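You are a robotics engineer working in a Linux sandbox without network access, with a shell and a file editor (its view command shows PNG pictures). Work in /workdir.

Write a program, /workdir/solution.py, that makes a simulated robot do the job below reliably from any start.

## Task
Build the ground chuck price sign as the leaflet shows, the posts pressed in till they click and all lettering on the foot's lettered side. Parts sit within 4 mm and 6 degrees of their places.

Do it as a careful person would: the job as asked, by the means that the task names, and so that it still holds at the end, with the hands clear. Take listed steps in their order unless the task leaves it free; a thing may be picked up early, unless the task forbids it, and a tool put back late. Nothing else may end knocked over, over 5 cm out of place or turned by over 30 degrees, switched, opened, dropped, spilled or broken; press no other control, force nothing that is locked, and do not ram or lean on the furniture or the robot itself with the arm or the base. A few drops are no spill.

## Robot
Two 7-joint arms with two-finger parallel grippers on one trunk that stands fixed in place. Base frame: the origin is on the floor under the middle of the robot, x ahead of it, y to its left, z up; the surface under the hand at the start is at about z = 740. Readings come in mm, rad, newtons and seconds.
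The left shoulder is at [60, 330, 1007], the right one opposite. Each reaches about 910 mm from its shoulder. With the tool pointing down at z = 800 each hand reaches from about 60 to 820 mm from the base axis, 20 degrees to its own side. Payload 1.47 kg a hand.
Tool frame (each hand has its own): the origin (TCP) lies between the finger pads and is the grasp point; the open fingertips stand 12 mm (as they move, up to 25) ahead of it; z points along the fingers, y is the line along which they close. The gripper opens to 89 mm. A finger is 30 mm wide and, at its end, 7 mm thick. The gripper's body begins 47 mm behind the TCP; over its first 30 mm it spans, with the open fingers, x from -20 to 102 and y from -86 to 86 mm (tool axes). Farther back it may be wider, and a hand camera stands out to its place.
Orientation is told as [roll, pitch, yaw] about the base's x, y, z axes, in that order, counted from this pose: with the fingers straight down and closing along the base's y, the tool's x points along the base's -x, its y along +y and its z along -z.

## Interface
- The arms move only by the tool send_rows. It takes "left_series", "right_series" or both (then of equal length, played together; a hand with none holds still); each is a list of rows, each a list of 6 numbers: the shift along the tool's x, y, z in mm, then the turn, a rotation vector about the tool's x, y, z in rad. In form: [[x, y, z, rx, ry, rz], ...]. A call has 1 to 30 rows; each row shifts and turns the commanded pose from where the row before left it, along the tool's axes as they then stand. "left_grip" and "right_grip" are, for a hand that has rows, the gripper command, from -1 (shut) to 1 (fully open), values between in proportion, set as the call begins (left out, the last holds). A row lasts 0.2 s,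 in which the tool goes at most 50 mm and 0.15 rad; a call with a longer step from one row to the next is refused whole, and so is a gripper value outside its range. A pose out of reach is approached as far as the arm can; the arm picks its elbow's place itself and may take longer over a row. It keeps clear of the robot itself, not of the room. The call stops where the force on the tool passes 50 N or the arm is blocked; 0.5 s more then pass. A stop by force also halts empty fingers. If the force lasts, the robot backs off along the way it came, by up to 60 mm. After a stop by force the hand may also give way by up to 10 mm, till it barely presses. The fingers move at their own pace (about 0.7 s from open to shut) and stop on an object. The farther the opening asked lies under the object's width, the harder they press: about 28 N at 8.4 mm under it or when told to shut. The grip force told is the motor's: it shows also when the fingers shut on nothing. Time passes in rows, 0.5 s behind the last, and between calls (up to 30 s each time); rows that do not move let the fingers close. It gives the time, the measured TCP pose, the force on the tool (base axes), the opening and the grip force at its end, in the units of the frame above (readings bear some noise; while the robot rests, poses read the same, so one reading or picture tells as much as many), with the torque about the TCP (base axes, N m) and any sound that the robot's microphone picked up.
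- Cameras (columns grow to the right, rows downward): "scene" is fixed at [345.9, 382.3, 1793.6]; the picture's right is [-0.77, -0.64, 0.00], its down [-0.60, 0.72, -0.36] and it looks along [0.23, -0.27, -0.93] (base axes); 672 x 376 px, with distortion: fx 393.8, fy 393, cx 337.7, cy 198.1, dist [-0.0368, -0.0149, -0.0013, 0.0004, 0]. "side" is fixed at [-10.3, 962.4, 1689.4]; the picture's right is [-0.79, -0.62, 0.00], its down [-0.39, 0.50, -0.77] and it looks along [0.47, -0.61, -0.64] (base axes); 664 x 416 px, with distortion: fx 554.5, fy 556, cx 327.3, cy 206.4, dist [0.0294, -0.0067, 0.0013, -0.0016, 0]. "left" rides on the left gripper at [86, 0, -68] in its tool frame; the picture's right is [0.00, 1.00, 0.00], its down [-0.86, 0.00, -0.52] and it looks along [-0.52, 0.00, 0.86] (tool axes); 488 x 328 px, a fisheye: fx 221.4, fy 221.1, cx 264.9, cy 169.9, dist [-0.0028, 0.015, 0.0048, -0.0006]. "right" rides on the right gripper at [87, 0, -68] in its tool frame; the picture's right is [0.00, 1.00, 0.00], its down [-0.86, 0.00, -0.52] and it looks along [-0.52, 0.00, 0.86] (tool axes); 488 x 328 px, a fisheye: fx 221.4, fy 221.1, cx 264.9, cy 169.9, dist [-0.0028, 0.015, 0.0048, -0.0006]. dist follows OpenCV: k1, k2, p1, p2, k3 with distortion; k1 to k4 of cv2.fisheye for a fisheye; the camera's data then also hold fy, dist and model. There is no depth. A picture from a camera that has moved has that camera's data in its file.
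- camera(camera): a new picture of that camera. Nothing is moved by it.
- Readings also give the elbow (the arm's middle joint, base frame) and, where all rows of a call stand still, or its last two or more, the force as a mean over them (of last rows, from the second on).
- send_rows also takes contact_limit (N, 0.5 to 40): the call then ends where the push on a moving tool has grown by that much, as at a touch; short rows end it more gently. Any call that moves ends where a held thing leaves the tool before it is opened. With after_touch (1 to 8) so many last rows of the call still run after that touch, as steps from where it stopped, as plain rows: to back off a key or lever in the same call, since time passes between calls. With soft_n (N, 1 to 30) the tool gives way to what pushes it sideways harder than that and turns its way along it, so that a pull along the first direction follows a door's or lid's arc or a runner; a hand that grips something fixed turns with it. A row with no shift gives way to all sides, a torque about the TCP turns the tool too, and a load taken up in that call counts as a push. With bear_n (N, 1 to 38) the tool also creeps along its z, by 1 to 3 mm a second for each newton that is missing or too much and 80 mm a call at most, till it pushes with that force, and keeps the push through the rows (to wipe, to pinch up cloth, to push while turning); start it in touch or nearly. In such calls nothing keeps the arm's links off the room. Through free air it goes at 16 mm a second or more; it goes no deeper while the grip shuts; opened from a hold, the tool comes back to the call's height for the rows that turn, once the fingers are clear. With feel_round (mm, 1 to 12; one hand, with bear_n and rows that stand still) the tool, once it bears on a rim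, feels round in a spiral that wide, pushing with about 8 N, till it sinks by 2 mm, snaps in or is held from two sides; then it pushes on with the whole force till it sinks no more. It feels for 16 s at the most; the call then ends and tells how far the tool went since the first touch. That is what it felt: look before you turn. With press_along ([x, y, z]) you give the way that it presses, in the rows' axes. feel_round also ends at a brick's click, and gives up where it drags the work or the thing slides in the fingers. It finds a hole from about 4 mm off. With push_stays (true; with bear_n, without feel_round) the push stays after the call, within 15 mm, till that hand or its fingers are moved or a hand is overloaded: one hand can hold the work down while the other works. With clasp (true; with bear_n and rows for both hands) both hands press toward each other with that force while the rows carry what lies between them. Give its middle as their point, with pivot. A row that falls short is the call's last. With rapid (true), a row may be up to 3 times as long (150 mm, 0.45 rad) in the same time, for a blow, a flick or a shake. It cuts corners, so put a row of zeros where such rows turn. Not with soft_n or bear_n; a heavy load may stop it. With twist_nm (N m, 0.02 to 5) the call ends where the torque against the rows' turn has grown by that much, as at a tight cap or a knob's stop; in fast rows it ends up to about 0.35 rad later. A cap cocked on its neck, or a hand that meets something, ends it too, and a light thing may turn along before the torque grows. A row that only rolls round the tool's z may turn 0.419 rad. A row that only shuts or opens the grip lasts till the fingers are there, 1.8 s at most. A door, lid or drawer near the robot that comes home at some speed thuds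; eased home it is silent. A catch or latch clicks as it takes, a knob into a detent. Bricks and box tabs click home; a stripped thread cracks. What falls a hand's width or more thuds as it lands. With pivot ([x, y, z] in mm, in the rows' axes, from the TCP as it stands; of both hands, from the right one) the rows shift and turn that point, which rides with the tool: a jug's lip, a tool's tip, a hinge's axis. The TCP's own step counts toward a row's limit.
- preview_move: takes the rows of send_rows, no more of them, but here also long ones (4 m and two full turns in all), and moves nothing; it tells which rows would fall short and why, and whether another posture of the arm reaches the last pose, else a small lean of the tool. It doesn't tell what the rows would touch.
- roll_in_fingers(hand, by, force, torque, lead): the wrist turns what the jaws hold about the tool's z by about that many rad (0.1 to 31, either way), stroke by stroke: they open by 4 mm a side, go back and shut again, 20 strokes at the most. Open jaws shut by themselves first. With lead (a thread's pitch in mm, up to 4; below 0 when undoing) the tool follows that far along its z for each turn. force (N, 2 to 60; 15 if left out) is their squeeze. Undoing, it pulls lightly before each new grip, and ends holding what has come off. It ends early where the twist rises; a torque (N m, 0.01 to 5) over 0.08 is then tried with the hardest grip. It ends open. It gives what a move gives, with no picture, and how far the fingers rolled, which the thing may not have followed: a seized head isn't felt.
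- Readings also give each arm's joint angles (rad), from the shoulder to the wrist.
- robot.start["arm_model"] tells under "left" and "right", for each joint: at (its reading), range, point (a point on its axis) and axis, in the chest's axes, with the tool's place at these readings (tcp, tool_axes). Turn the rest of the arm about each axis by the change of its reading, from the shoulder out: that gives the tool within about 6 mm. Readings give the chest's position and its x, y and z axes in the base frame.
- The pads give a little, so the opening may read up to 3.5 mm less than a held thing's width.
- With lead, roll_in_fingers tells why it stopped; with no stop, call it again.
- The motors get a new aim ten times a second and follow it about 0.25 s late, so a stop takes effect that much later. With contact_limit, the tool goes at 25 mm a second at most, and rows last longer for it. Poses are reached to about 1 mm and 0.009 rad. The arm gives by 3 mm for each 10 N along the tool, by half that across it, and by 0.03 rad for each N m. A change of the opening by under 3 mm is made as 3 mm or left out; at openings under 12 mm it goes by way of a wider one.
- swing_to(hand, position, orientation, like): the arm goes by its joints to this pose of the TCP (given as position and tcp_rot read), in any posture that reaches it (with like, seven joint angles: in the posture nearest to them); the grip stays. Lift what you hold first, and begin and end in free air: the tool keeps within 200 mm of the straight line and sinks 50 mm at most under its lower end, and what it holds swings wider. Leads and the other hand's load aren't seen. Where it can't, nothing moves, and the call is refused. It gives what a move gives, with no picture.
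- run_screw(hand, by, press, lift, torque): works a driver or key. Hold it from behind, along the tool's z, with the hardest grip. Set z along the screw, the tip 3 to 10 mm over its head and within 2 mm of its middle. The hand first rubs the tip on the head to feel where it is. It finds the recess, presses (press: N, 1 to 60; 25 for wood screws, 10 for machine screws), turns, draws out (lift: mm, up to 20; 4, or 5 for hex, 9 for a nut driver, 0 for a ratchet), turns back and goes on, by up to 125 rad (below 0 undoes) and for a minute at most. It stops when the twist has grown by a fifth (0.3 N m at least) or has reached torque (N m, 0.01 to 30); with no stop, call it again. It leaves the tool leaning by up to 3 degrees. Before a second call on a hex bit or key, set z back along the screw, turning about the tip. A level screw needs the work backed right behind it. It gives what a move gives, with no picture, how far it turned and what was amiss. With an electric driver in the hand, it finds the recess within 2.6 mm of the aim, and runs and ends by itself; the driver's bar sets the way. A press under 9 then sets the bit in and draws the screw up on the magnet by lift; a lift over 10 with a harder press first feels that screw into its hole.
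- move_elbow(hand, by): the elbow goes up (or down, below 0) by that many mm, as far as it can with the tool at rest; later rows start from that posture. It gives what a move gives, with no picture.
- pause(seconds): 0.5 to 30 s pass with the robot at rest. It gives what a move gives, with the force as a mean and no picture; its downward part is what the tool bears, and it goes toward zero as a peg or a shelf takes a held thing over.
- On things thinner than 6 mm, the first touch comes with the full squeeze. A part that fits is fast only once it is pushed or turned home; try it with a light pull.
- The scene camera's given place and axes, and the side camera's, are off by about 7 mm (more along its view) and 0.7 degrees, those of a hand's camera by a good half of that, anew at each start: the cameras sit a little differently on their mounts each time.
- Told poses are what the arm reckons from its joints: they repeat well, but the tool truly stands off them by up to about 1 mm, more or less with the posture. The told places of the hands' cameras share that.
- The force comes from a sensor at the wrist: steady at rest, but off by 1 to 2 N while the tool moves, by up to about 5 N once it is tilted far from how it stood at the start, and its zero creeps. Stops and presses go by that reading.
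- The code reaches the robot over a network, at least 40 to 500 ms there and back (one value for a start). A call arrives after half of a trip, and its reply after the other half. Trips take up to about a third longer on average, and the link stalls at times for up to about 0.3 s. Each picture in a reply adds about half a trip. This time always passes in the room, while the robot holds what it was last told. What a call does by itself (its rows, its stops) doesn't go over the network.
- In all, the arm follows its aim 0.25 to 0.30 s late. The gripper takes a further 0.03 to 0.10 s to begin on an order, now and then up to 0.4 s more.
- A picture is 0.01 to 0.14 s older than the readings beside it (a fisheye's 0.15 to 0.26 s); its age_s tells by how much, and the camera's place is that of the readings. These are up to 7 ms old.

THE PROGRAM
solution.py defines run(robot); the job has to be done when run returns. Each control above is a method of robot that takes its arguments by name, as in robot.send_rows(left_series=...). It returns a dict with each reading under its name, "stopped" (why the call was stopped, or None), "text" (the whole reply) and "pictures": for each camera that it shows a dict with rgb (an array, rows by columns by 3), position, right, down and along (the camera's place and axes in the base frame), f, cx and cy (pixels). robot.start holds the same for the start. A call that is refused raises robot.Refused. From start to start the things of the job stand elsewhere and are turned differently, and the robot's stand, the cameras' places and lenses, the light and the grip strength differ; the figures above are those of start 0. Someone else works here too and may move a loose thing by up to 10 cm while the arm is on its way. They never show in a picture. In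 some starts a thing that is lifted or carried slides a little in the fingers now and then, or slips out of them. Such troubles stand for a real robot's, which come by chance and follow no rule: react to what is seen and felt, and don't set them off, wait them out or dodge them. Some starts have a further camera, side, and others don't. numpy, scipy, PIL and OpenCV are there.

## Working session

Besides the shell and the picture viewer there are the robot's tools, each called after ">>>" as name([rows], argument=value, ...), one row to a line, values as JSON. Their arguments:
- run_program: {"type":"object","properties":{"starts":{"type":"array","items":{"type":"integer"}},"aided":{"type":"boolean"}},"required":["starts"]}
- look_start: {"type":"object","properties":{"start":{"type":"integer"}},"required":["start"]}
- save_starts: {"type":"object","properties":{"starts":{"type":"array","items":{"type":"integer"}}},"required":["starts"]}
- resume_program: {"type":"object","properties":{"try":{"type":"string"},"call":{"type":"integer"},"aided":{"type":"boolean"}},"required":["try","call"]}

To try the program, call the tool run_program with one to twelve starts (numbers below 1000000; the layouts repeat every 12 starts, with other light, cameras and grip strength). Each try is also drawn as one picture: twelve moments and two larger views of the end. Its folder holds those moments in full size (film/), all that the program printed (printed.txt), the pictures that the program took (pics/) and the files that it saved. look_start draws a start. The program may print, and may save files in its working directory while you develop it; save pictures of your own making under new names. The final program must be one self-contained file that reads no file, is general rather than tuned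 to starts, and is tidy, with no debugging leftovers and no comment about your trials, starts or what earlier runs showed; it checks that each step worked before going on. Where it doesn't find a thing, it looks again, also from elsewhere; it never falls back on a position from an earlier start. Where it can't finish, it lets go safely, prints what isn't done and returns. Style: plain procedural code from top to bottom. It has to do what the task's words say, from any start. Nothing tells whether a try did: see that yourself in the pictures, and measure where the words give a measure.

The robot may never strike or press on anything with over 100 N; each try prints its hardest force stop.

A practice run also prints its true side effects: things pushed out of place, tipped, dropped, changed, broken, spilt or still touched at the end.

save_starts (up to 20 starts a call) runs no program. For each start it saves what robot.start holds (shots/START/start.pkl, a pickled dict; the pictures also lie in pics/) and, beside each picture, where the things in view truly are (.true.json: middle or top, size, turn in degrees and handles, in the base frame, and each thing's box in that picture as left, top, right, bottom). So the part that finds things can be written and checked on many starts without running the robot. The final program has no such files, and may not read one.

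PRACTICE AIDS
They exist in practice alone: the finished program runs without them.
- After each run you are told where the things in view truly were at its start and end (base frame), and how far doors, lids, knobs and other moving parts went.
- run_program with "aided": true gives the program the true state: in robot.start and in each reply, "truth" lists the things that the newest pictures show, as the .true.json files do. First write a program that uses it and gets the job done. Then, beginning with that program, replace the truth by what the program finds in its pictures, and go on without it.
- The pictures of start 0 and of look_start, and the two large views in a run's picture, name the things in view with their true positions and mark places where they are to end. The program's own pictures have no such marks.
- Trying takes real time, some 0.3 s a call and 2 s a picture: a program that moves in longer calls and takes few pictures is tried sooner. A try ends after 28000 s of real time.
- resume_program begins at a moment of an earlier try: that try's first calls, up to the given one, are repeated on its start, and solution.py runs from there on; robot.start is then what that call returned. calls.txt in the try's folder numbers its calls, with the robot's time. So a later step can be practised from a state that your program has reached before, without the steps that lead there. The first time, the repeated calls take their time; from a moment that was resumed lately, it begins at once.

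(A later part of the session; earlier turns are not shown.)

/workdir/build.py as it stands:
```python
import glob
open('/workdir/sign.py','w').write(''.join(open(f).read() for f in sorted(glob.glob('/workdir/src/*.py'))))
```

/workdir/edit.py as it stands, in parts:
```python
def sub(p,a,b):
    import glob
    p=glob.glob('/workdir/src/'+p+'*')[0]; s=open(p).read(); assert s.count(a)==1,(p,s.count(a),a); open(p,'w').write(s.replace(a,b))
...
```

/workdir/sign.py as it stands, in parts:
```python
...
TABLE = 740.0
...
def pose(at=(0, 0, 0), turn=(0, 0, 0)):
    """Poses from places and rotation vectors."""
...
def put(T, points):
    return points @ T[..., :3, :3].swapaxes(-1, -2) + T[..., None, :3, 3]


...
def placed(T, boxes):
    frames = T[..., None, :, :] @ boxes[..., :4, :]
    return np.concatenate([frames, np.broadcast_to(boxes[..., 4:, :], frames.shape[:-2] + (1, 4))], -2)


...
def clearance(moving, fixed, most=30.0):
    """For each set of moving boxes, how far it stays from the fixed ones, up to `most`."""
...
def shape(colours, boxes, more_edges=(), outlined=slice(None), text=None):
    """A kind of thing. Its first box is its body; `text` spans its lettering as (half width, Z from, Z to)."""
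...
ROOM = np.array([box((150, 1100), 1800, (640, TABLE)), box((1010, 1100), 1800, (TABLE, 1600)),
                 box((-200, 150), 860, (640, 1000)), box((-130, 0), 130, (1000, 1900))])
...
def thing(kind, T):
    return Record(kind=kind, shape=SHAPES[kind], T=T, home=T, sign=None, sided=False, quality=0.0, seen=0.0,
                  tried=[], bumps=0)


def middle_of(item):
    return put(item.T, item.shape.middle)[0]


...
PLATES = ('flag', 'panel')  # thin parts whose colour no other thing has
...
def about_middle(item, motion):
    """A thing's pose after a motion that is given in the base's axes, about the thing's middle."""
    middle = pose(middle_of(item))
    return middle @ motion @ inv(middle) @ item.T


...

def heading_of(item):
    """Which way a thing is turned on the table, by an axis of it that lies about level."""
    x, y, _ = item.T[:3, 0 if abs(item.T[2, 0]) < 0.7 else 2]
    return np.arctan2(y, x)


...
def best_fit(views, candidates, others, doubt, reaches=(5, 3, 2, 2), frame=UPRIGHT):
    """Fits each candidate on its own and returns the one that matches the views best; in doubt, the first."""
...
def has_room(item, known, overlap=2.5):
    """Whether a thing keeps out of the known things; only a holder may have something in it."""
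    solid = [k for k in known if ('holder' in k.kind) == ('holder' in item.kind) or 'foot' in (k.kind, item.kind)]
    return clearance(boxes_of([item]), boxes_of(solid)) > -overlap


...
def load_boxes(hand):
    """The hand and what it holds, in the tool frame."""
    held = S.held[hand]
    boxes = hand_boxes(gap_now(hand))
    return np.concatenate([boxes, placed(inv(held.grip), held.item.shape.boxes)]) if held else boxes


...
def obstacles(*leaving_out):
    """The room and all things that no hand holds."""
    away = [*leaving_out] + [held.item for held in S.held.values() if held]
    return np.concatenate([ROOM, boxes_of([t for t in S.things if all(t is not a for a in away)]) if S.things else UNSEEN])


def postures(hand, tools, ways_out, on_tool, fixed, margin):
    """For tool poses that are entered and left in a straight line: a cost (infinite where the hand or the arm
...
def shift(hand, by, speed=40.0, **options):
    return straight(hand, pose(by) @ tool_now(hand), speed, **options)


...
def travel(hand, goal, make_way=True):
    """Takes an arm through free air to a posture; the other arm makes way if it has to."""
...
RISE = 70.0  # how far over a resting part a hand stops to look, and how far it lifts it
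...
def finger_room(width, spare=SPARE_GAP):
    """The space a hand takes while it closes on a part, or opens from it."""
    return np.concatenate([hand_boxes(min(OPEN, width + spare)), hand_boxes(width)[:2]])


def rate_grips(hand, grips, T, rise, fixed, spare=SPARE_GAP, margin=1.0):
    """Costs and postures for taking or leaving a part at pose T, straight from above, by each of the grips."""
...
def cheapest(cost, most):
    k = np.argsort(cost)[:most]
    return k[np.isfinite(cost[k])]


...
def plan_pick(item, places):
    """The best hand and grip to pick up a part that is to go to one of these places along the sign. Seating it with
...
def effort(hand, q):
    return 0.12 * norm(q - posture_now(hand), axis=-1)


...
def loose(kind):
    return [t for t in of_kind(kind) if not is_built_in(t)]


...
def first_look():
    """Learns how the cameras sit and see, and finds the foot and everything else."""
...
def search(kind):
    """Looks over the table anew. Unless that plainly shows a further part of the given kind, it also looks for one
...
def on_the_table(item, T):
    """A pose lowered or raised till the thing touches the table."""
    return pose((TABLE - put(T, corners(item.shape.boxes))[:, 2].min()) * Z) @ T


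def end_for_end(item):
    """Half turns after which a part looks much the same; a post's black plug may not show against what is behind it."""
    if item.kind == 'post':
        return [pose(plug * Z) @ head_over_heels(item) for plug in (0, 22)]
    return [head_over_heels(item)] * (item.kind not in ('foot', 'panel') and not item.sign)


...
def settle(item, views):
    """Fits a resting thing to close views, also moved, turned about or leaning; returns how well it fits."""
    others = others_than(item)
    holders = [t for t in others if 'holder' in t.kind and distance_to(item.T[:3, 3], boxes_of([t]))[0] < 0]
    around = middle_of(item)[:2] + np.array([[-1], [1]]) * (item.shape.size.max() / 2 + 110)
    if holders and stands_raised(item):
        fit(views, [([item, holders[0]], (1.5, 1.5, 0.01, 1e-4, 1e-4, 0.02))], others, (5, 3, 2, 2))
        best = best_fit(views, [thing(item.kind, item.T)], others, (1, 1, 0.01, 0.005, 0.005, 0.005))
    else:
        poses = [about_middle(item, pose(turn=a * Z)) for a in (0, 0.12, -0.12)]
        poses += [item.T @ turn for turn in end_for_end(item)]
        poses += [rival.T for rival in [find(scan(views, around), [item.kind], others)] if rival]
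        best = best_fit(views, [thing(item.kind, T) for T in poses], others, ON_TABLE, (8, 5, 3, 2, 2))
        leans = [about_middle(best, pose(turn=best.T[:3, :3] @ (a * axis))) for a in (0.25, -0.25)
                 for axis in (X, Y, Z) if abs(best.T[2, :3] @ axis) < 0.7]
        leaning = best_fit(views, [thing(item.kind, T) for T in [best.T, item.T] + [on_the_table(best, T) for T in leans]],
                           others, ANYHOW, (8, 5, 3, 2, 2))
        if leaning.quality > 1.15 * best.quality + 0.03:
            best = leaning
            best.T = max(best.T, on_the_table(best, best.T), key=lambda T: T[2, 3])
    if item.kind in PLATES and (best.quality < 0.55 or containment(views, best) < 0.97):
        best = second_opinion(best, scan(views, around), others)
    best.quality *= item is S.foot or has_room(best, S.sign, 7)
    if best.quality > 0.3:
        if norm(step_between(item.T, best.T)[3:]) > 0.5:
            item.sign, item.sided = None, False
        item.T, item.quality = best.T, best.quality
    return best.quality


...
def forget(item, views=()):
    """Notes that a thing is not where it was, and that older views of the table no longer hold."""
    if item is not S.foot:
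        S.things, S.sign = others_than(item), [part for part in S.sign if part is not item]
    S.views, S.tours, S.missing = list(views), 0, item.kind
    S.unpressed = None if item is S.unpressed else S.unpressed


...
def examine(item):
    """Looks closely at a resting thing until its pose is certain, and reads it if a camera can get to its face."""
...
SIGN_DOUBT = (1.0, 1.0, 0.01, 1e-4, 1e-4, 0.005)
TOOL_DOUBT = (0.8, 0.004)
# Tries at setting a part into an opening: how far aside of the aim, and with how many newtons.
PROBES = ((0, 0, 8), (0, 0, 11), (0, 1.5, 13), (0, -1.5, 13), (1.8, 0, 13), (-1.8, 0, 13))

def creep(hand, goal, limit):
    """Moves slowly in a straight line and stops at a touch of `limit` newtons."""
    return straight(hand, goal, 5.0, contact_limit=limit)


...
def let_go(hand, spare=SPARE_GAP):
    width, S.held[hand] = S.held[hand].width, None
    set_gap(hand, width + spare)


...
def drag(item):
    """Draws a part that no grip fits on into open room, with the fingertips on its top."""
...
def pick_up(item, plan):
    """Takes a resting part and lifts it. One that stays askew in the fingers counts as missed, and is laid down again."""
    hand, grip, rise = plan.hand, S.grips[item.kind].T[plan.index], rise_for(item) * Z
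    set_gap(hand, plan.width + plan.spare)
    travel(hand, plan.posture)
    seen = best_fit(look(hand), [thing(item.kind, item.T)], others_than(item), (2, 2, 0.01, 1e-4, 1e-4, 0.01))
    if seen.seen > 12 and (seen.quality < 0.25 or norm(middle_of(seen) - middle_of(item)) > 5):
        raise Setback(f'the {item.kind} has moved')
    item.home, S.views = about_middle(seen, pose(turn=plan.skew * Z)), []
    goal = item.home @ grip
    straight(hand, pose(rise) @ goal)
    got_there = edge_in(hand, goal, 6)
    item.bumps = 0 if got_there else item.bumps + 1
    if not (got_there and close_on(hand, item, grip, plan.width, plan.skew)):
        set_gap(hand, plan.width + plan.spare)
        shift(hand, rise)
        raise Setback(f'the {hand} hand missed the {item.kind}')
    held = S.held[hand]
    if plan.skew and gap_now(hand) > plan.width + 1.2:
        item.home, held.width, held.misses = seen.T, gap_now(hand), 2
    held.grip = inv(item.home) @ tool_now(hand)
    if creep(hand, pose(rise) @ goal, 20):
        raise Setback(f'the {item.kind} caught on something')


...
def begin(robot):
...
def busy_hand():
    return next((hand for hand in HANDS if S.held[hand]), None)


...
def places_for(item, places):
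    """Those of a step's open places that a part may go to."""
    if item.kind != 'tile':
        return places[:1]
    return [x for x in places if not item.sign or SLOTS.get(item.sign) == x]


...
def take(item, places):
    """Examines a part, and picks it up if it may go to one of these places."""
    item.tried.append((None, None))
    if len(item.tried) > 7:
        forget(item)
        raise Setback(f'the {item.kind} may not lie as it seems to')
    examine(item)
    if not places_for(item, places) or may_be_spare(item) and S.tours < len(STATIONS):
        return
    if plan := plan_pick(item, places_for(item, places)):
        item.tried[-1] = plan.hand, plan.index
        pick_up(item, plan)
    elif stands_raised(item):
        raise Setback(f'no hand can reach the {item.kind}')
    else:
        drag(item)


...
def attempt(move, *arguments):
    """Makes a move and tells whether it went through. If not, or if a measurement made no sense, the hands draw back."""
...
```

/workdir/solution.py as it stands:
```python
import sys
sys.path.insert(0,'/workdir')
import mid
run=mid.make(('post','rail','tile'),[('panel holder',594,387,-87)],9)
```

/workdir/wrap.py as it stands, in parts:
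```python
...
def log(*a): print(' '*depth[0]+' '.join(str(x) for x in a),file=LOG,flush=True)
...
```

```bash
cd /workdir && cp tmp/final_v3.py solution.py; W=230 ./lg 031_start15600 | grep -v -E "^ *@ view|# [0-9]+ swing" | cut -c1-420 | head -150; grep things runs/031_start15600/log.txt | sed -E 's/  +/ /g'
```

```text
> first_look
 # 3 send_ l [300.6 559.4 1040.] F [0.8 1.2 -1.] gap 88.7 n1 
 # 36 send_ r [300. -560.2 1039.6] F [-0.4 0. 0.6] gap 88.7 n1 
 < take_stock {} cpu16.8
 stock foot:0.56 leaflet:0.60 panel:0.68 spare panel:0.90 panel holder:0.79 flag:0.59 flag holder:0.72 tile:0.75 tile:0.70 tile:0.78 tile:0.68 tile:0.70 bar:0.64 tile holder:0.71 tile holder:0.78 post holder:0.62
< first_look None cpu20.1
things <foot x [606.2 99.6 758.] q0.56> <leaflet [893.2 329.2 872.9] q0.60> <panel [285.7 539. 743.] q0.68> <spare panel [507.6 428.9 774.] q0.90> <panel holder [507.6 428.9 748.] q0.79> <flag [723.3 141.5 776.5] q0.59> <flag hold
> examine <panel [285.7 539. 743.] q0.68>
 < settle 0.70 <panel [285.5 540. 745.4] q0.70> cpu0.4
 ink panel ['0.015 d0.89 s1.00', None] None
< examine None <panel [285.5 540. 745.4] q0.70> cpu0.9
 truth ground chuck panel est-true [-0.48 0.01 2.38] yaw -33.0 tilt 90 est yaw 147.0 tilt 94.5
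< plan_pick {cost=10.03 hand=left width=52.00 spare=14.00} <panel [285.52 540.01 745.38] q0.70> cpu0.8
> pick_up <panel [285.52 540.01 745.38] q0.70> {cost=10.03 hand=left width=52.00 spare=14.00}
 # 83 send_ l [246.7 610.2 835.1] F [0.4 0.8 -0.9] gap 65.9 n1 
 # 90 send_ l [340. 506.9 838.6] F [0.4 1.5 -0.8] gap 65.9 n1 
 # 91 send_ l [339.9 507.6 768.4] F [0.3 1.4 -0.4] gap 65.9 n15 contact_limit=6 
 # 92 send_ l [341.6 508. 772.2] F [-0.5 1.9 9.5] gap 0.0 n1 
 # 93 send_ l [341.7 507.9 772.3] F [0.8 1.1 -0.8] gap 66.3 n1 
 # 94 send_ l [339.6 507.1 838.5] F [0.6 1.1 -0.6] gap 66.3 n2 
< pick_up SETBACK the left hand missed the panel
> examine <panel [285.52 540.01 745.38] q0.70>
 < settle 0.75 <panel [287.23 539.73 745.49] q0.75> cpu0.4
 < settle 0.80 <panel [287.29 539.91 741.28] q0.80> cpu4.8
 ink panel ['0.014 d0.86 s1.00', None] None
< examine None <panel [287.29 539.91 741.28] q0.80> cpu6.1
 truth ground chuck panel est-true [-0.71 -0.09 -1.72] yaw -34.0 tilt 90 est yaw -34.2 tilt 84.1
< plan_pick None <panel [287.29 539.91 741.28] q0.80> cpu0.6
> drag <panel [287.29 539.91 741.28] q0.80>
 # 113 send_ l [247. 611.5 837.5] F [0.8 0.5 -1.] gap 0.0 n1 
 # 121 send_ l [292.8 543.2 809.3] F [0.8 1. -0.4] gap 0.0 n1 
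 # 122 send_ l [291.3 542.2 771.6] F [0.8 1.4 -0.4] gap 0.0 n10 contact_limit=4 stopped in row 10 (left hand): the force on the tool changed by as much as was asked; the commanded pose now lies on the row's line, as far along as t
 # 123 send_ l [342.8 483.9 771.3] F [-1. 2.6 6.1] gap 0.0 n14 bear_n=6 
 # 124 send_ l [343.4 481.7 808.4] F [0.7 1.1 -0.5] gap 0.0 n2 
 # 125 send_ l [343.3 484.4 811.6] F [0.8 1. -0.9] gap 0.0 n1 
< drag None <panel [339.55 479.33 741.28] q0.80> cpu1.3
> examine <panel [339.55 479.33 741.28] q0.80>
 < settle 0.76 <panel [339.01 482.73 741.16] q0.76> cpu0.4
 < settle 0.72 <panel [338.87 482.86 741.12] q0.72> cpu0.4
 < settle 0.74 <panel [338.83 482.75 741.08] q0.74> cpu0.5
 ink panel [None, '0.011 d0.91 s1.00'] None
< examine None <panel [338.83 482.75 741.08] q0.74> cpu2.4
 truth ground chuck panel est-true [-0.17 0.75 -1.92] yaw -34.0 tilt 90 est yaw -34.5 tilt 84.1
< plan_pick None <panel [338.83 482.75 741.08] q0.74> cpu0.6
> drag <panel [338.83 482.75 741.08] q0.74>
 # 147 send_ l [429.3 435.7 866.8] F [0.7 1.2 -0.9] gap 0.0 n1 
 # 156 send_ l [343.5 485.7 808.8] F [0.6 1. -1.3] gap 0.0 n1 
 # 157 send_ l [343.1 485.3 772.4] F [0.6 1.2 -0.4] gap 0.0 n10 contact_limit=4 stopped in row 9 (left hand): the force on the tool changed by as much as was asked; the commanded pose now lies on the row's line, as far along as th
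 # 158 send_ l [348.5 465.9 772.3] F [0.6 1.8 6.7] gap 0.0 n4 bear_n=6 
 # 159 send_ l [348.1 464.8 809.5] F [0.9 1. -1.] gap 0.0 n2 
 # 160 send_ l [347.4 466.4 812.6] F [0.5 1.1 -0.5] gap 0.0 n1 
< drag None <panel [342.48 463.08 741.08] q0.74> cpu1.8
> examine <panel [342.48 463.08 741.08] q0.74>
 < settle 0.73 <panel [343.95 462.92 744.29] q0.73> cpu0.4
 < settle 0.67 <panel [343.03 462.96 744.45] q0.67> cpu0.4
 < settle 0.55 <panel [342.54 462.02 743.] q0.55> cpu0.5
 < settle 0.69 <panel [343.11 462.79 744.24] q0.69> cpu0.6
 ink panel ['0.014 d0.86 s1.00', None] None
< examine None <panel [343.11 462.79 744.24] q0.69> cpu3.2
 truth ground chuck panel est-true [-0.89 -0.21 1.24] yaw -33.0 tilt 90 est yaw 146.6 tilt 92.2
< plan_pick {cost=9.74 hand=left width=52.00 spare=14.00} <panel [343.11 462.79 744.24] q0.69> cpu0.7
> pick_up <panel [343.11 462.79 744.24] q0.69> {cost=9.74 hand=left width=52.00 spare=14.00}
 # 188 send_ l [356.8 528.9 843.2] F [0.2 0.6 -1.3] gap 65.9 n1 
 # 197 send_ l [378.2 440.1 838.] F [0.2 0.9 -0.7] gap 65.9 n1 
 # 198 send_ l [379. 440.6 768.] F [0.6 1.4 -0.9] gap 65.9 n15 contact_limit=6 
 # 199 send_ l [379. 440.6 768.2] F [0.6 1.2 -0.8] gap 52.1 n1 
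 # 200 send_ l [378. 441. 837.8] F [0.7 1.3 -1.8] gap 52.1 n14 contact_limit=20 
< pick_up None <panel [343.08 462.93 813.64] q0.69> cpu0.1
> show left
< show SETBACK the panel slipped out of the left hand
 # 203 send_ l [506. 63.8 965.7] F [-0.2 0.8 -2.3] gap 88.7 n1 
 # 236 send_ r [300.4 -559.5 1039.9] F [-0.1 -0.5 0.1] gap 88.7 n1 
 < take_stock {} cpu6.6
 stock foot:0.56 leaflet:0.60 spare panel:0.90 panel holder:0.79 flag:0.59 flag holder:0.72 bar:0.64 tile holder:0.71 tile holder:0.78 post holder:0.62 post:0.60 post:0.60 rail:0.60 tile:0.60 tile:0.60 tile:0.60 tile:0.60 tile:0.6
> examine <panel [411.41 -12.59 743.] q0.78>
 < settle 0.85 <panel [412.02 -12.19 743.] q0.85> cpu0.4
 ink panel ['0.015 d0.91 s1.00', None] None
< examine None <panel [412.02 -12.19 743.] q0.85> cpu0.9
 truth ground chuck panel est-true [-0.98 -0.19 -0.] yaw 21.0 tilt 90 est yaw 21.3 tilt 90.0
< plan_pick {cost=7.63 hand=left width=52.00 spare=14.00} <panel [412.02 -12.19 743.] q0.85> cpu1.1
> pick_up <panel [412.02 -12.19 743.] q0.85> {cost=7.63 hand=left width=52.00 spare=14.00}
 # 282 send_ l [300. 559.9 1039.7] F [0.5 1.3 -1.7] gap 65.5 n1 
 # 289 send_ l [412.2 -11.9 834.] F [0.3 1.3 -1.6] gap 65.5 n1 
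 # 290 send_ l [413.6 -12.1 763.2] F [0.2 1.2 -1.6] gap 65.5 n15 contact_limit=6 
 # 291 send_ l [413.8 -12.7 767.1] F [0. 2.5 5.9] gap 0.0 n1 
 # 292 send_ l [414. -12.7 767.3] F [0.3 1. -1.2] gap 65.9 n1 
 # 293 send_ l [412.2 -11.7 833.8] F [0.1 1.4 -1.9] gap 65.9 n2 
< pick_up SETBACK the left hand missed the panel
> examine <panel [412.02 -12.19 743.] q0.85>
 < settle 0.85 <panel [429.46 -51.91 743.] q0.85> cpu0.4
 < settle 0.84 <panel [429.28 -51.31 742.99] q0.84> cpu0.5
< examine SETBACK the panel has moved
> examine <panel [429.28 -51.31 742.99] q0.84>
 < settle 0.87 <panel [429.8 -51.2 742.99] q0.87> cpu0.4
 < settle 0.88 <panel [429.52 -51.12 742.99] q0.88> cpu0.4
 < settle 0.88 <panel [429.48 -51.17 742.99] q0.88> cpu0.5
 ink panel [None, '0.010 d0.95 s1.00'] None
< examine None <panel [429.48 -51.17 742.99] q0.88> cpu2.3
 truth ground chuck panel est-true [-0.52 -0.17 -0.01] yaw 22.0 tilt 90 est yaw 22.3 tilt 90.0
< plan_pick {cost=7.51 hand=right width=52.00 spare=14.00} <panel [429.48 -51.17 742.99] q0.88> cpu1.1
> pick_up <panel [429.48 -51.17 742.99] q0.88> {cost=7.51 hand=right width=52.00 spare=14.00}
 # 332 send_ r [450.1 -82.9 864.3] F [0.3 0.1 0.2] gap 65.9 n1 
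 # 337 send_ r [469. -32.4 834.] F [0.1 -0.3 0.2] gap 65.9 n1 
 # 338 send_ r [469.2 -34.5 762.9] F [-0.1 -0.2 0.5] gap 65.9 n15 contact_limit=6 
 # 339 send_ r [469.2 -34.6 764.1] F [-0.2 -0.2 1.5] gap 52.1 n1 
 # 340 send_ r [469. -33.1 833.8] F [-0.1 -0.1 -0.5] gap 52.1 n14 contact_limit=20 
< pick_up None <panel [427.8 -48.84 812.69] q0.88> cpu0.1
things <foot x [606.2 99.6 758. ] q0.56> <leaflet [893.2 329.2 872.9] q0.60> <panel [285.7 539. 743. ] q0.68> <spare panel [507.6 428.9 774. ] q0.90> <panel holder [507.6 428.9 748. ] q0.79> <flag [723.3 141.5 776.5] q0.59> <flag holder [723.3 141.5 750. ] q0.72> <bar [730.3 430.4 755. ] q0.64> <tile holder [ 632. -229.7 750. ] q0.71> <tile holder [ 527.1 -229.4 750. ] q0.78> <post holder [ 827.5 -144.1 754. ] q0.62> <post x [606.3 214.6 834.5] q0.60> <post x [606.1 -15.4 834.5] q0.60> <rail x [606.2 99.6 787. ] q0.60> <tile x [606.3 177.6 818. ] q0.60> <tile x [606.3 138.6 818. ] q0.60> <tile x [606.2 99.6 818. ] q0.60> <tile x [606.2 60.6 818. ] q0.60> <tile x [606.1 21.6 818. ] q0.60> <panel holder [594. 387. 748.] q0.60>
```

View /workdir/runs/031_start15600/film.png

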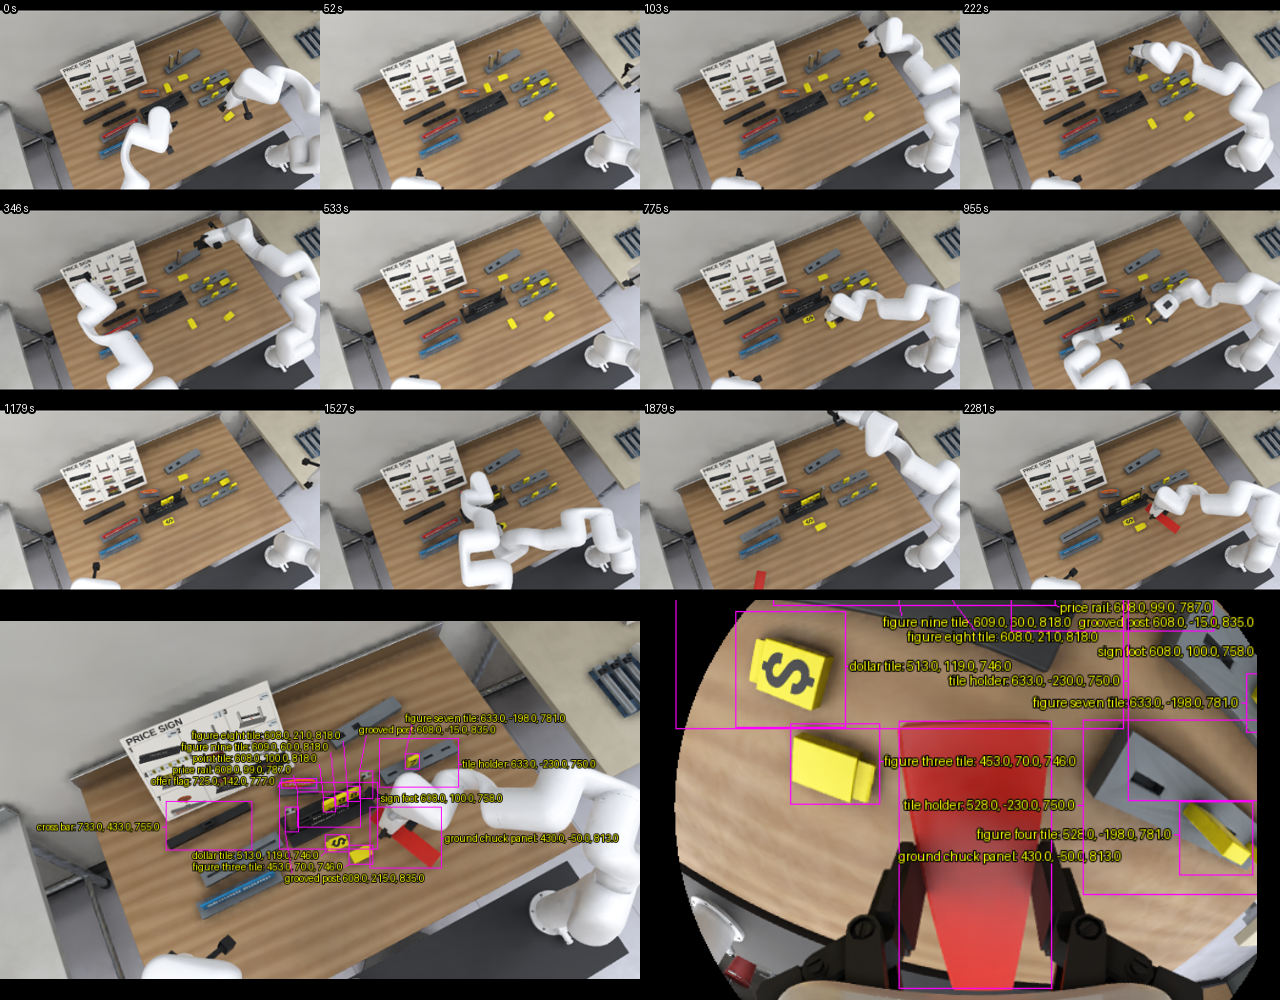

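```bash
cd /workdir && cat > tmp/flatpicks.py <<'EOF'
import glob,re
for f in sorted(glob.glob('/workdir/runs/*/log.txt')):
    L=[re.sub(r'\s+',' ',l).replace('[ ','[').replace(' ]',']').strip() for l in open(f)]
    for i,l in enumerate(L):
        m=re.match(r'> pick_up <(panel|flag) .*?\[(.*?)\].*hand=(\w+) width=([\d.]+) spare=([\d.]+)',l)
        if not m or float(m[4])<40: continue
        j=next((k for k in range(i,len(L)) if L[k].startswith('< pick_up')),None)
        if not j: continue
        tr=next((L[k] for k in range(i,max(i-12,0),-1) if L[k].startswith('truth')),'')
        tr=re.sub(r'truth.*est-true','',tr)
        S=[re.match(r'# \d+ send_ \w \[(.*?)\] F \[(.*?)\] gap ([\d.]+) (.*)',x) for x in L[i:j]]; S=[s for s in S if s]
        k=[n for n,s in enumerate(S) if 'contact_limit=6' in s[4]]
        if not k: continue
        k=k[-1]; d=lambda s:'z%s F%s g%s'%(s[1].split()[2],s[2].split()[2],s[3])
        print(f.split('/')[3][:13],m[1],m[3][0],m[4][:2],m[5][:2],'z',m[2].split()[2],'|',d(S[k]),'STOP' if 'stopped' in S[k][4] else '','->',d(S[k+1]),'|','MISS' if 'SETBACK' in L[j] else 'ok',tr[:62])
EOF
python tmp/flatpicks.py; sed -n 228,252p src/b_shapes.py | head -0; sed -n 620,636p solution.py
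```

```text
016_start31 flag r 55 14 z 743. | z763.9 F0. g69.2  -> z763.8 F1.9 g55.2 | ok  [-1.02 1.43 -0.] yaw 85.0 tilt 90 est yaw 84.5 tilt 90.0
016_start31 flag r 55 14 z 743. | z762.9 F-0.4 g68.8  -> z763.4 F2.6 g55.2 | ok  [-1.29 -0.53 -0.] yaw -75.0 tilt 90 est yaw -74.7 tilt 90.0
016_start32 flag l 55 14 z 743. | z763.6 F-0.8 g68.8  -> z763.8 F-0.8 g55.3 | ok  [0.16 -0.69 -0.] yaw -42.0 tilt 90 est yaw -42.4 tilt 90.0
016_start35 flag l 55 14 z 743. | z763.1 F0.2 g69.2  -> z762.9 F0.3 g55.2 | ok  [-1.03 0.16 -0.] yaw -81.0 tilt 90 est yaw -80.9 tilt 90.0
017_start39 panel l 52 14 z 743. | z764.7 F-0.2 g65.5  -> z765.1 F0.3 g52.1 | ok  [-0.27 -1.1 0.] yaw -95.0 tilt 90 est yaw -95.5 tilt 90.0
017_start39 panel l 52 14 z 743. | z763.6 F0.1 g65.9  -> z763.5 F0.2 g52.1 | ok  [0.25 -0.24 -0.] yaw -134.0 tilt 90 est yaw 46.4 tilt 90.0
017_start43 flag r 55 14 z 743. | z764.8 F1.7 g69.2  -> z762.6 F-0.5 g55.6 | ok  [0.94 -1.05 -0.] yaw -110.0 tilt 90 est yaw -109.7 tilt 90.0
020_start57 flag r 55 14 z 743. | z766.3 F-0.7 g68.7  -> z766.4 F-0.8 g55.1 | ok  [-0.56 -1.8 -0.] yaw -42.0 tilt 90 est yaw -42.3 tilt 90.0
021_start58 panel l 52 14 z 743. | z765.8 F7. g66.3  -> z770.7 F17.9 g0.0 | MISS  [-0.63 -0.66 0.] yaw -95.0 tilt 90 est yaw -95.0 tilt 90.0
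021_start58 panel l 52 12 z 743. | z765.9 F6. g63.5  -> z770.7 F14.6 g0.0 | MISS  [-1.03 -0.29 0.] yaw -86.0 tilt 90 est yaw -86.3 tilt 90.0
021_start58 panel l 52 12 z 746.06 | z769.1 F7.6 g64.5  -> z770.7 F10.4 g0.0 | MISS  [-0.79 -0.5 3.06] yaw -87.0 tilt 90 est yaw -86.7 tilt 94.3
021_start58 panel r 52 14 z 743. | z763.7 F0.8 g66.0  -> z763.7 F0.7 g52.1 | ok  [1.12 0.31 0.] yaw -81.0 tilt 90 est yaw -80.8 tilt 90.0
021_start60 flag l 55 14 z 743. | z762.8 F-0.5 g69.0  -> z763. F-0.6 g55.8 | ok  [0.8 0.64 -0.] yaw -104.0 tilt 90 est yaw -103.7 tilt 90.0
021_start60 flag r 55 14 z 743. | z763.5 F0.3 g68.6  -> z763.7 F0.3 g55.4 | ok  [0.9 0.41 -0.] yaw 152.0 tilt 90 est yaw 151.7 tilt 90.0
021_start60 flag l 55 14 z 743. | z762.9 F-0.3 g68.6  -> z764.9 F4.3 g0.0 | MISS  [1.22 -0.18 -0.] yaw 45.0 tilt 90 est yaw 45.4 tilt 90.0
021_start60 flag l 55 14 z 743. | z762.4 F-0.3 g69.4  -> z762.6 F-0.4 g55.4 | ok  [0.25 0.24 -0.] yaw 41.0 tilt 90 est yaw 41.3 tilt 90.0
021_start63 panel l 52 14 z 743. | z763.7 F-0.2 g65.9  -> z763.9 F-0.3 g52.1 | ok  [-1.7 -0.33 0.] yaw -94.0 tilt 90 est yaw 86.4 tilt 90.0
021_start63 flag l 55 14 z 743. | z762.2 F-1. g68.9  -> z762.5 F-1. g55.1 | ok  [-1.15 0.19 -0.] yaw -91.0 tilt 90 est yaw -91.3 tilt 90.0
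026_start61 panel l 52 14 z 754.34 | z771. F-0.2 g65.5  -> z771.1 F-0.1 g52.4 | ok  [0.18 -1.76 -1.66] yaw -118.0 tilt 96 est yaw -118.5 tilt 93.
026_start61 flag l 55 14 z 743. | z763.3 F0.7 g69.2  -> z763.7 F0.7 g55.2 | ok  [-0.69 -0.61 -0.] yaw -111.0 tilt 90 est yaw -111.0 tilt 90.0
027_start61 panel l 52 14 z 743. | z763.8 F0.1 g66.1  -> z764.4 F0.1 g52.1 | ok  [0.45 -1.12 0.] yaw -91.0 tilt 90 est yaw -91.0 tilt 90.0
027_start61 flag l 55 14 z 743. | z765.9 F0.2 g68.9  -> z766.2 F0. g55.2 | ok  [0.58 -0.77 -0.] yaw -142.0 tilt 90 est yaw -141.5 tilt 90.0
028_start42 panel l 52 14 z 743. | z767.9 F0.8 g66.4 STOP -> z768. F0.3 g66.0 | MISS  [-1.4 -0.35 -0.] yaw -88.0 tilt 90 est yaw 92.2 tilt 90.0
028_start42 panel l 52 14 z 742.99 | z763.2 F0.1 g66.0  -> z763.1 F0.1 g52.4 | ok  [-0.09 -0.25 -0.01] yaw -88.0 tilt 90 est yaw 92.3 tilt 90.0
028_start42 panel r 52 14 z 743.24 | z763. F-0.4 g66.0  -> z763.4 F0.7 g51.9 | ok  [-1.51 -0.13 0.24] yaw -90.0 tilt 90 est yaw -90.1 tilt 90.1
028_start43 flag r 55 14 z 743. | z762.4 F-0.2 g69.2  -> z763. F-0.3 g55.2 | ok  [0.78 -0.84 -0.] yaw -136.0 tilt 90 est yaw -136.5 tilt 90.0
028_start58 panel l 52 14 z 752.09 | z773.8 F0.6 g65.7  -> z774.5 F0.7 g52.1 | ok  [-1.14 -0.72 1.09] yaw -83.0 tilt 78 est yaw 96.8 tilt 105.2
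028_start58 panel r 52 14 z 743. | z763.1 F1.3 g66.0  -> z763.5 F1.4 g52.1 | ok  [-0.12 -0.36 0.] yaw 41.0 tilt 90 est yaw 41.0 tilt 90.0
028_start60 flag r 55 14 z 743. | z765.4 F0.5 g69.0  -> z765.9 F0.4 g55.4 | ok  [-0.23 1.54 0.] yaw -103.0 tilt 90 est yaw -102.6 tilt 90.0
028_start60 flag l 55 14 z 743. | z762.7 F-0.4 g69.0  -> z762.7 F-0.3 g55.4 | MISS  [0.94 0.87 -0.] yaw 94.0 tilt 90 est yaw 93.3 tilt 90.0
028_start60 flag r 55 14 z 743. | z762.8 F0.5 g69.4  -> z763. F0.6 g55.4 | ok  [0.42 1.9 0.] yaw 93.0 tilt 90 est yaw 93.5 tilt 90.0
028_start60 flag l 55 14 z 743.86 | z763.5 F0.3 g68.6  -> z763.8 F0.3 g55.4 | ok  [0.18 1.5 0.86] yaw 90.0 tilt 90 est yaw 89.5 tilt 88.8
031_start1560 panel l 52 14 z 745.38 | z768.4 F-0.4 g65.9  -> z772.2 F9.5 g0.0 | MISS  [-0.48 0.01 2.38] yaw -33.0 tilt 90 est yaw 147.0 tilt 94.5
031_start1560 panel l 52 14 z 744.24 | z768. F-0.9 g65.9  -> z768.2 F-0.8 g52.1 | ok  [-0.89 -0.21 1.24] yaw -33.0 tilt 90 est yaw 146.6 tilt 92.2
031_start1560 panel l 52 14 z 743. | z763.2 F-1.6 g65.5  -> z767.1 F5.9 g0.0 | MISS  [-0.98 -0.19 -0.] yaw 21.0 tilt 90 est yaw 21.3 tilt 90.0
031_start1560 panel r 52 14 z 742.99 | z762.9 F0.5 g65.9  -> z764.1 F1.5 g52.1 | ok  [-0.52 -0.17 -0.01] yaw 22.0 tilt 90 est yaw 22.3 tilt 90.0
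    right = surface_shows(item.shape.colours, views, item, skin_of(item), others)
    return right.sum() / (len(right) + 1)


def containment(views, item):
    """How fully a plate's outline holds the patch of its colour: 1, or less where the colour shows close round it too."""
    around = np.zeros(0, int)
    for view in views if item.kind in PLATES else ():
        outline = project(view, put(inv(camera_of(view)) @ item.T, item.shape.edges[:, :3]))
        hull = cv2.convexHull(np.rint(outline).astype(np.int32))
        ring = cv2.polylines(np.zeros(view.rgb.shape[:2], np.uint8), [hull], True, 1, 13)
        ring = cv2.fillConvexPoly(cv2.polylines(ring, [hull], True, 0, 5), hull, 0)
        around = np.r_[around, labels_of(view)[ring > 0]]
    return 1 / (1 + 6 * np.sum(around & bits(item.shape.colours) > 0) / (np.sum(around > 0) + 1))


def best_views(views, item, most=5):
```

```bash
cd /workdir
W=200 ./lg 028_start60 | grep -v -E "^ *@ view|# [0-9]+ swing|< settle|ink " | awk '/INJECT drop bar/{f=1} f' | grep -E "pick_up|truth cross|contact_limit=6|drag|SETBACK" | sed -E 's/stopped in row.*/STOP/; s/truth cross bar//; s/contact_limit/cl/' | cut -c1-130 | head -48; sed -n 741,789p solution.py
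```

```text
< put_in SETBACK the bar slipped out of the left hand
< check_seat SETBACK the bar is not in its seat
  est-true [0.2 0.61 -0.] yaw -91.0 tilt 0 est yaw 89.2 tilt 0.0
> pick_up <bar [684.2 97.61 755.] q0.60> {cost=5.64 hand=left width=27.00 spare=12}
 # 1169 send_ l [690.7 54.6 782.7] F [0.2 1.9 0.7] gap 39.8 n14 cl=6 STOP
< pick_up SETBACK the left hand missed the bar
  est-true [0.5 1.69 -0.] yaw -91.0 tilt 0 est yaw 89.1 tilt 0.0
> pick_up <bar [684.5 97.69 755.] q0.67> {cost=6.11 hand=left width=27.00 spare=12}
 # 1196 send_ l [690.9 53.9 782.8] F [0.5 1.7 -0.3] gap 39.8 n15 cl=6 STOP
< pick_up SETBACK the left hand missed the bar
  est-true [0.2 1.27 -0.] yaw -91.0 tilt 0 est yaw 89.2 tilt 0.0
> pick_up <bar [685.2 97.27 755.] q0.62> {cost=6.46 hand=left width=27.00 spare=12}
 # 1229 send_ l [695. 33.2 782.9] F [0.1 1.5 0.4] gap 39.8 n14 cl=6 STOP
< pick_up SETBACK the left hand missed the bar
  est-true [0.6 0.94 -0.] yaw -91.0 tilt 0 est yaw 89.2 tilt 0.0
> pick_up <bar [685.6 96.94 755.] q0.59> {cost=6.92 hand=left width=27.00 spare=12}
 # 1264 send_ l [694.5 32.5 782.7] F [0.7 1.4 0.4] gap 39.8 n15 cl=6 STOP
< pick_up SETBACK the left hand missed the bar
  est-true [0.32 1.16 -0.01] yaw -91.0 tilt 0 est yaw 89.3 tilt 0.0
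> pick_up <bar [686.32 96.16 754.99] q0.57> {cost=6.86 hand=left width=27.00 spare=12}
 # 1306 send_ l [695.3 31.6 783.] F [0.9 0.5 0.5] gap 39.8 n14 cl=6 STOP
< pick_up SETBACK the left hand missed the bar
  est-true [0.27 1.63 -0.01] yaw -91.0 tilt 0 est yaw 89.4 tilt 0.0
> pick_up <bar [687.27 95.63 754.99] q0.57> {cost=7.14 hand=left width=27.00 spare=12}
 # 1348 send_ l [696.8 32.2 785.1] F [0.2 2.2 3.6] gap 39.8 n15 cl=6 STOP
< pick_up SETBACK the left hand missed the bar
  est-true [0.93 1.5 -0.01] yaw -91.0 tilt 0 est yaw 89.2 tilt 0.0
> pick_up <bar [686.93 95.5 754.99] q0.58> {cost=7.22 hand=left width=27.00 spare=12}
 # 1389 send_ l [695.5 32.8 784.6] F [1.2 1.8 0.] gap 39.8 n14 cl=6 STOP
< pick_up SETBACK the left hand missed the bar
  est-true [0.33 1.25 -0.] yaw -91.0 tilt 0 est yaw 89.4 tilt 0.0
> pick_up <bar [687.33 95.25 755.] q0.57> {cost=2.74 hand=left width=27.00 spare=7}
 # 1484 send_ l [687.1 51.2 771.5] F [-1. 2.1 4.1] gap 34.3 n14 cl=6 
 # 1485 send_ l [687.2 51.3 771.4] F [-0.1 2.2 0.7] gap 33.9 n1 cl=6 STOP
< pick_up SETBACK the left hand missed the bar
  est-true [0.37 1.5 -0.] yaw -91.0 tilt 0 est yaw 89.4 tilt 0.0
> pick_up <bar [687.37 95.5 755.] q0.61> {cost=3.04 hand=left width=27.00 spare=7}
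 # 1517 send_ l [687.9 51.3 771.5] F [-0.7 2.3 3.3] gap 34.3 n14 cl=6 
 # 1518 send_ l [688.1 51.3 771.4] F [-1.9 2.1 7.9] gap 34.3 n1 cl=6 
< pick_up SETBACK the left hand missed the bar
  est-true [0.61 1.15 -0.] yaw -91.0 tilt 0 est yaw 89.4 tilt 0.0
> pick_up <bar [687.61 95.15 755.] q0.64> {cost=5.91 hand=left width=27.00 spare=12}
 # 1552 send_ l [694.5 51.4 783.] F [0.8 1.3 -0.2] gap 38.6 n14 cl=6 STOP
< pick_up SETBACK the left hand missed the bar
  est-true [1.17 1.13 -0.] yaw -91.0 tilt 0 est yaw 89.6 tilt 0.0
> pick_up <bar [688.17 95.13 755.] q0.63> {cost=6.22 hand=left width=27.00 spare=12}
 # 1589 send_ l [694.4 51.7 783.1] F [0.3 1.9 -0.1] gap 39.4 n15 cl=6 STOP
< pick_up SETBACK the left hand missed the bar
def free_guesses(space, votes, kind, cluster):
    """Poses of any tilt in which a part best fills a cluster of cells, found by jogging random ones; and their score.
    A thin plate fills any thick cluster, so it also has to lie on the lines of sight that show its colour."""
    shape = SHAPES[kind]
    points = shape.middle + S.random.uniform(-1, 1, (6000, 3)) * (shape.size / 2 + 9)
    depth = distance_to(points, shape.boxes).min(1)
    inside, outside = points[depth < 0][:90], points[(depth > 5) & (depth < 9)][:90]
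    missed = sights_missed(space, shape, cluster) if kind in PLATES else lambda T: 0

    def scores(T):
        filled, around = (ndimage.map_coordinates(votes, np.moveaxis(put(T, p) - space.cells[0, 0, 0], -1, 0) / CELL,
                                                  order=1, cval=-0.1).mean(-1) for p in (inside, outside))
        return filled - 0.6 * around - 2 * missed(T)

    T = pose(S.random.choice(space.cells[cluster], 3000), 3 * S.random.normal(size=(3000, 3))) @ pose(-shape.middle)
    for count, size in zip(np.geomspace(400, 24, 14).astype(int), np.geomspace(20, 2, 14)):
        tries = T[np.argsort(-scores(T))[:count]] @ jogs(shape, np.linspace(0, np.full(count, size), 12))
        T = tries[scores(tries).argmax(0), np.arange(count)]
    return T, (scores(T) + 2 * missed(T)).max()


def is_supported(item, known):
    """Whether a part touches the table or a known thing; a plate may also lean in a holder that has not been seen."""
    boxes = boxes_of([item])
    height = corners(boxes)[:, 2].min() - TABLE
    return abs(min(clearance(boxes, boxes_of(known)), height)) < 7 or item.kind in PLATES and 0 < height < 22


def find_fallen(space, kind, known):
    """Matches for a part in any pose, leaning on something or on top of it, where the scene has changed; with scores."""
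    shape = SHAPES[kind]
    space = unexplained(space, shape.colours)
    votes = evidence(space, shape.colours, known)
    clusters = ndimage.label(votes > 0.45)[0]
    sizes = np.bincount(clusters.ravel())
    flips = pose(shape.middle, np.pi * np.resize([0 * X, X, Y, Z], (24, 3))) @ pose(-shape.middle)
    for cluster in [k for k in np.argsort(-sizes)[1:6] if sizes[k] > 15]:
        poses, score = free_guesses(space, votes, kind, clusters == cluster)
        if score > 0.35:
            views = best_views(space.views, thing(kind, poses[0]))
            for least in (0, 0.2, 0.25, 0.3, 0.35):
                best = best_fit(views, [thing(kind, T) for T in poses], known, ANYHOW, (6, 4, 3, 2, 2))
                poses = best.T @ jogs(shape, np.repeat([0, 2, 3, 4, 6, 8], 4)) @ flips
                if not least < best.quality < 0.75:
                    break
            if best.quality > 0.4 and best.seen > 45 and is_supported(best, known):
                yield best.quality + score, best
```

```bash
cd /workdir && rm -rf tmp/src_v3 && cp -r src tmp/src_v3 && cat edit.py | head -20 && cat > tmp/e37.py <<'EOF'
import sys; sys.path.insert(0,'/workdir')
from edit import *
sub('d_','''def heading_of(item):''','''def lies_flat(item):
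    """Whether a plate lies so low that nothing can be under it."""
    return item.kind in PLATES and abs(item.T[2, 1]) > 0.98 and middle_of(item)[2] < TABLE + 6.5


def heading_of(item):''')
sub('g_','''def end_for_end(item):''','''def levelled(item):
    """The pose in which a plate that leans a little would lie flat."""
    return on_the_table(item, about_middle(item, pose(turn=np.cross(item.T[:3, 1] * np.sign(item.T[2, 1]), Z))))


def end_for_end(item):''')
sub('g_','''    best.quality *= item is S.foot or has_room(best, S.sign, 7)
''','''    if lies_flat(best):
        best.T = best_fit(views, [thing(item.kind, levelled(best))], others, (1, 1, 0.01, 1e-4, 1e-4, 0.01), (2, 2)).T
    best.quality *= item is S.foot or has_room(best, S.sign, 7)
''')
sub('h_','''    goal = item.home @ grip
''','''    goal = pose(-FULL_BITE * lies_flat(item) * Z) @ item.home @ grip
''')
sub('h_','''TOOL_DOUBT = (0.8, 0.004)
''','''TOOL_DOUBT = (0.8, 0.004)
FULL_BITE = 2.0  # how much deeper the fingers go at a flat plate, so that they close along the table and not over its edge
''')
sub('i_','''    if plan := plan_pick(item, places_for(item, places)):
''','''    if item.bumps == 2 and middle_of(item)[2] < TABLE + 20:
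        item.bumps += 1
        drag(item)
    elif plan := plan_pick(item, places_for(item, places)):
''')
EOF
python tmp/e37.py && python build.py && python tmp/lint.py && sed -n '/^def about_middle/,/^$/p' sign.py && cat > bite.py <<'EOF'
"""dev: repeated picks of a flat panel with several bite depths"""
import sys,itertools; sys.path.insert(0,'/workdir')
import wrap, sign, numpy as np
from sign import *
def entry(P):
    begin(P); sign.first_look(); sign.examine(S.foot); S.foot.sided=True
    rng=np.random.default_rng(0); res={}
    def flat(): return loose('panel') and lies_flat(loose('panel')[0])
    def topple():
        if not loose('panel'): return sign.search('panel')
        it=loose('panel')[0]; sign.take(it,[0]); h=busy_hand(); held=S.held[h]
        T=np.array([pose([x,y,TABLE+12],a*Z)@pose(turn=s*0.9*X) for x in (400,440) for y in (200,250,300) for a in np.arange(8)*np.pi/4 for s in (1,-1)])
        r=postures(h,T@held.grip,RISE*Z,load_boxes(h),obstacles(),1); n=cheapest(r.cost,1)[0]
        travel(h,r.outer[n]); creep(h,T[n]@held.grip,5); let_go(h,50); shift(h,RISE*Z); sign.forget(it); sign.search('panel')
    for _ in range(5):
        if not flat(): attempt(topple)
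    def cycle(dz,fresh):
        if not loose('panel'): return sign.search('panel')
        it=loose('panel')[0]; it.tried=[]; it.bumps=0
        if fresh: sign.examine(it)
        g=S.grips['panel']; r=rate_grips('left',g,it.T,RISE,obstacles(it)); k=cheapest(r.cost+rng.uniform(0,.5,len(r.cost)),1)[0]
        sign.FULL_BITE=dz; wrap.log('BITE',dz)
        try: sign.pick_up(it,Record(hand='left',index=k,width=g.width[k],spare=14,skew=0,posture=r.outer[k],cost=0))
        except Setback as e: res.setdefault(dz,[]).append('m' if 'missed' in str(e) else '?'); raise
        res.setdefault(dz,[]).append('.'); held=S.held['left']
        T=np.array([pose([rng.uniform(330,470),rng.uniform(0,330),0],rng.uniform(0,6.3)*Z)@pose(-middle_of(it)*[1,1,0])@it.home for _ in range(60)])
        T=np.array([pose((np.array([rng.uniform(330,470),rng.uniform(0,330),743])-put(t,it.shape.middle)[0]))@t for t in T])
        T=T[clearance(placed(T,it.shape.boxes),obstacles()[len(ROOM):],70)>25]
        r=postures('left',T@held.grip,RISE*Z,finger_room(held.width,8),obstacles(),-2.5); n=cheapest(r.cost+effort('left',r.outer)*8,1)[0]
        travel('left',r.outer[n]); creep('left',T[n]@held.grip,4); let_go('left',10); shift('left',RISE*Z); it.T=levelled(it)
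    ok=False
    for n,dz in zip(range(56),itertools.cycle((0,2,-1.5,3.5))):
        ok=attempt(cycle,dz,not ok or n%5==0)
        if not ok and busy_hand(): attempt(lay_down,busy_hand(),False)
    print({k:''.join(v) for k,v in res.items()})
def run(robot): wrap.run(robot,entry)
EOF
printf "import sys\nsys.path.insert(0,'/workdir')\nfrom bite import run\n" > solution.py
```

```text
def sub(p,a,b):
    import glob
    p=glob.glob('/workdir/src/'+p+'*')[0]; s=open(p).read(); assert s.count(a)==1,(p,s.count(a),a); open(p,'w').write(s.replace(a,b))
def redo(p,name,new):
    """replace a top-level def"""
    import glob,re
    p=glob.glob('/workdir/src/'+p+'*')[0]; s=open(p).read(); m=re.search(r'^def '+name+r'\(.*?(?=^\S|\Z)',s[:],re.S|re.M)
    a=s.index('def '+name+'('); m=re.compile(r'\n\n\n(?=\S)|\Z').search(s,a)
    open(p,'w').write(s[:a]+new.strip('\n')+(s[m.start():] if m.group() else '\n'))
unused []
S unset set() lines 2266 longest 139
def about_middle(item, motion):
    """A thing's pose after a motion that is given in the base's axes, about the thing's middle."""
    middle = pose(middle_of(item))
    return middle @ motion @ inv(middle) @ item.T
```

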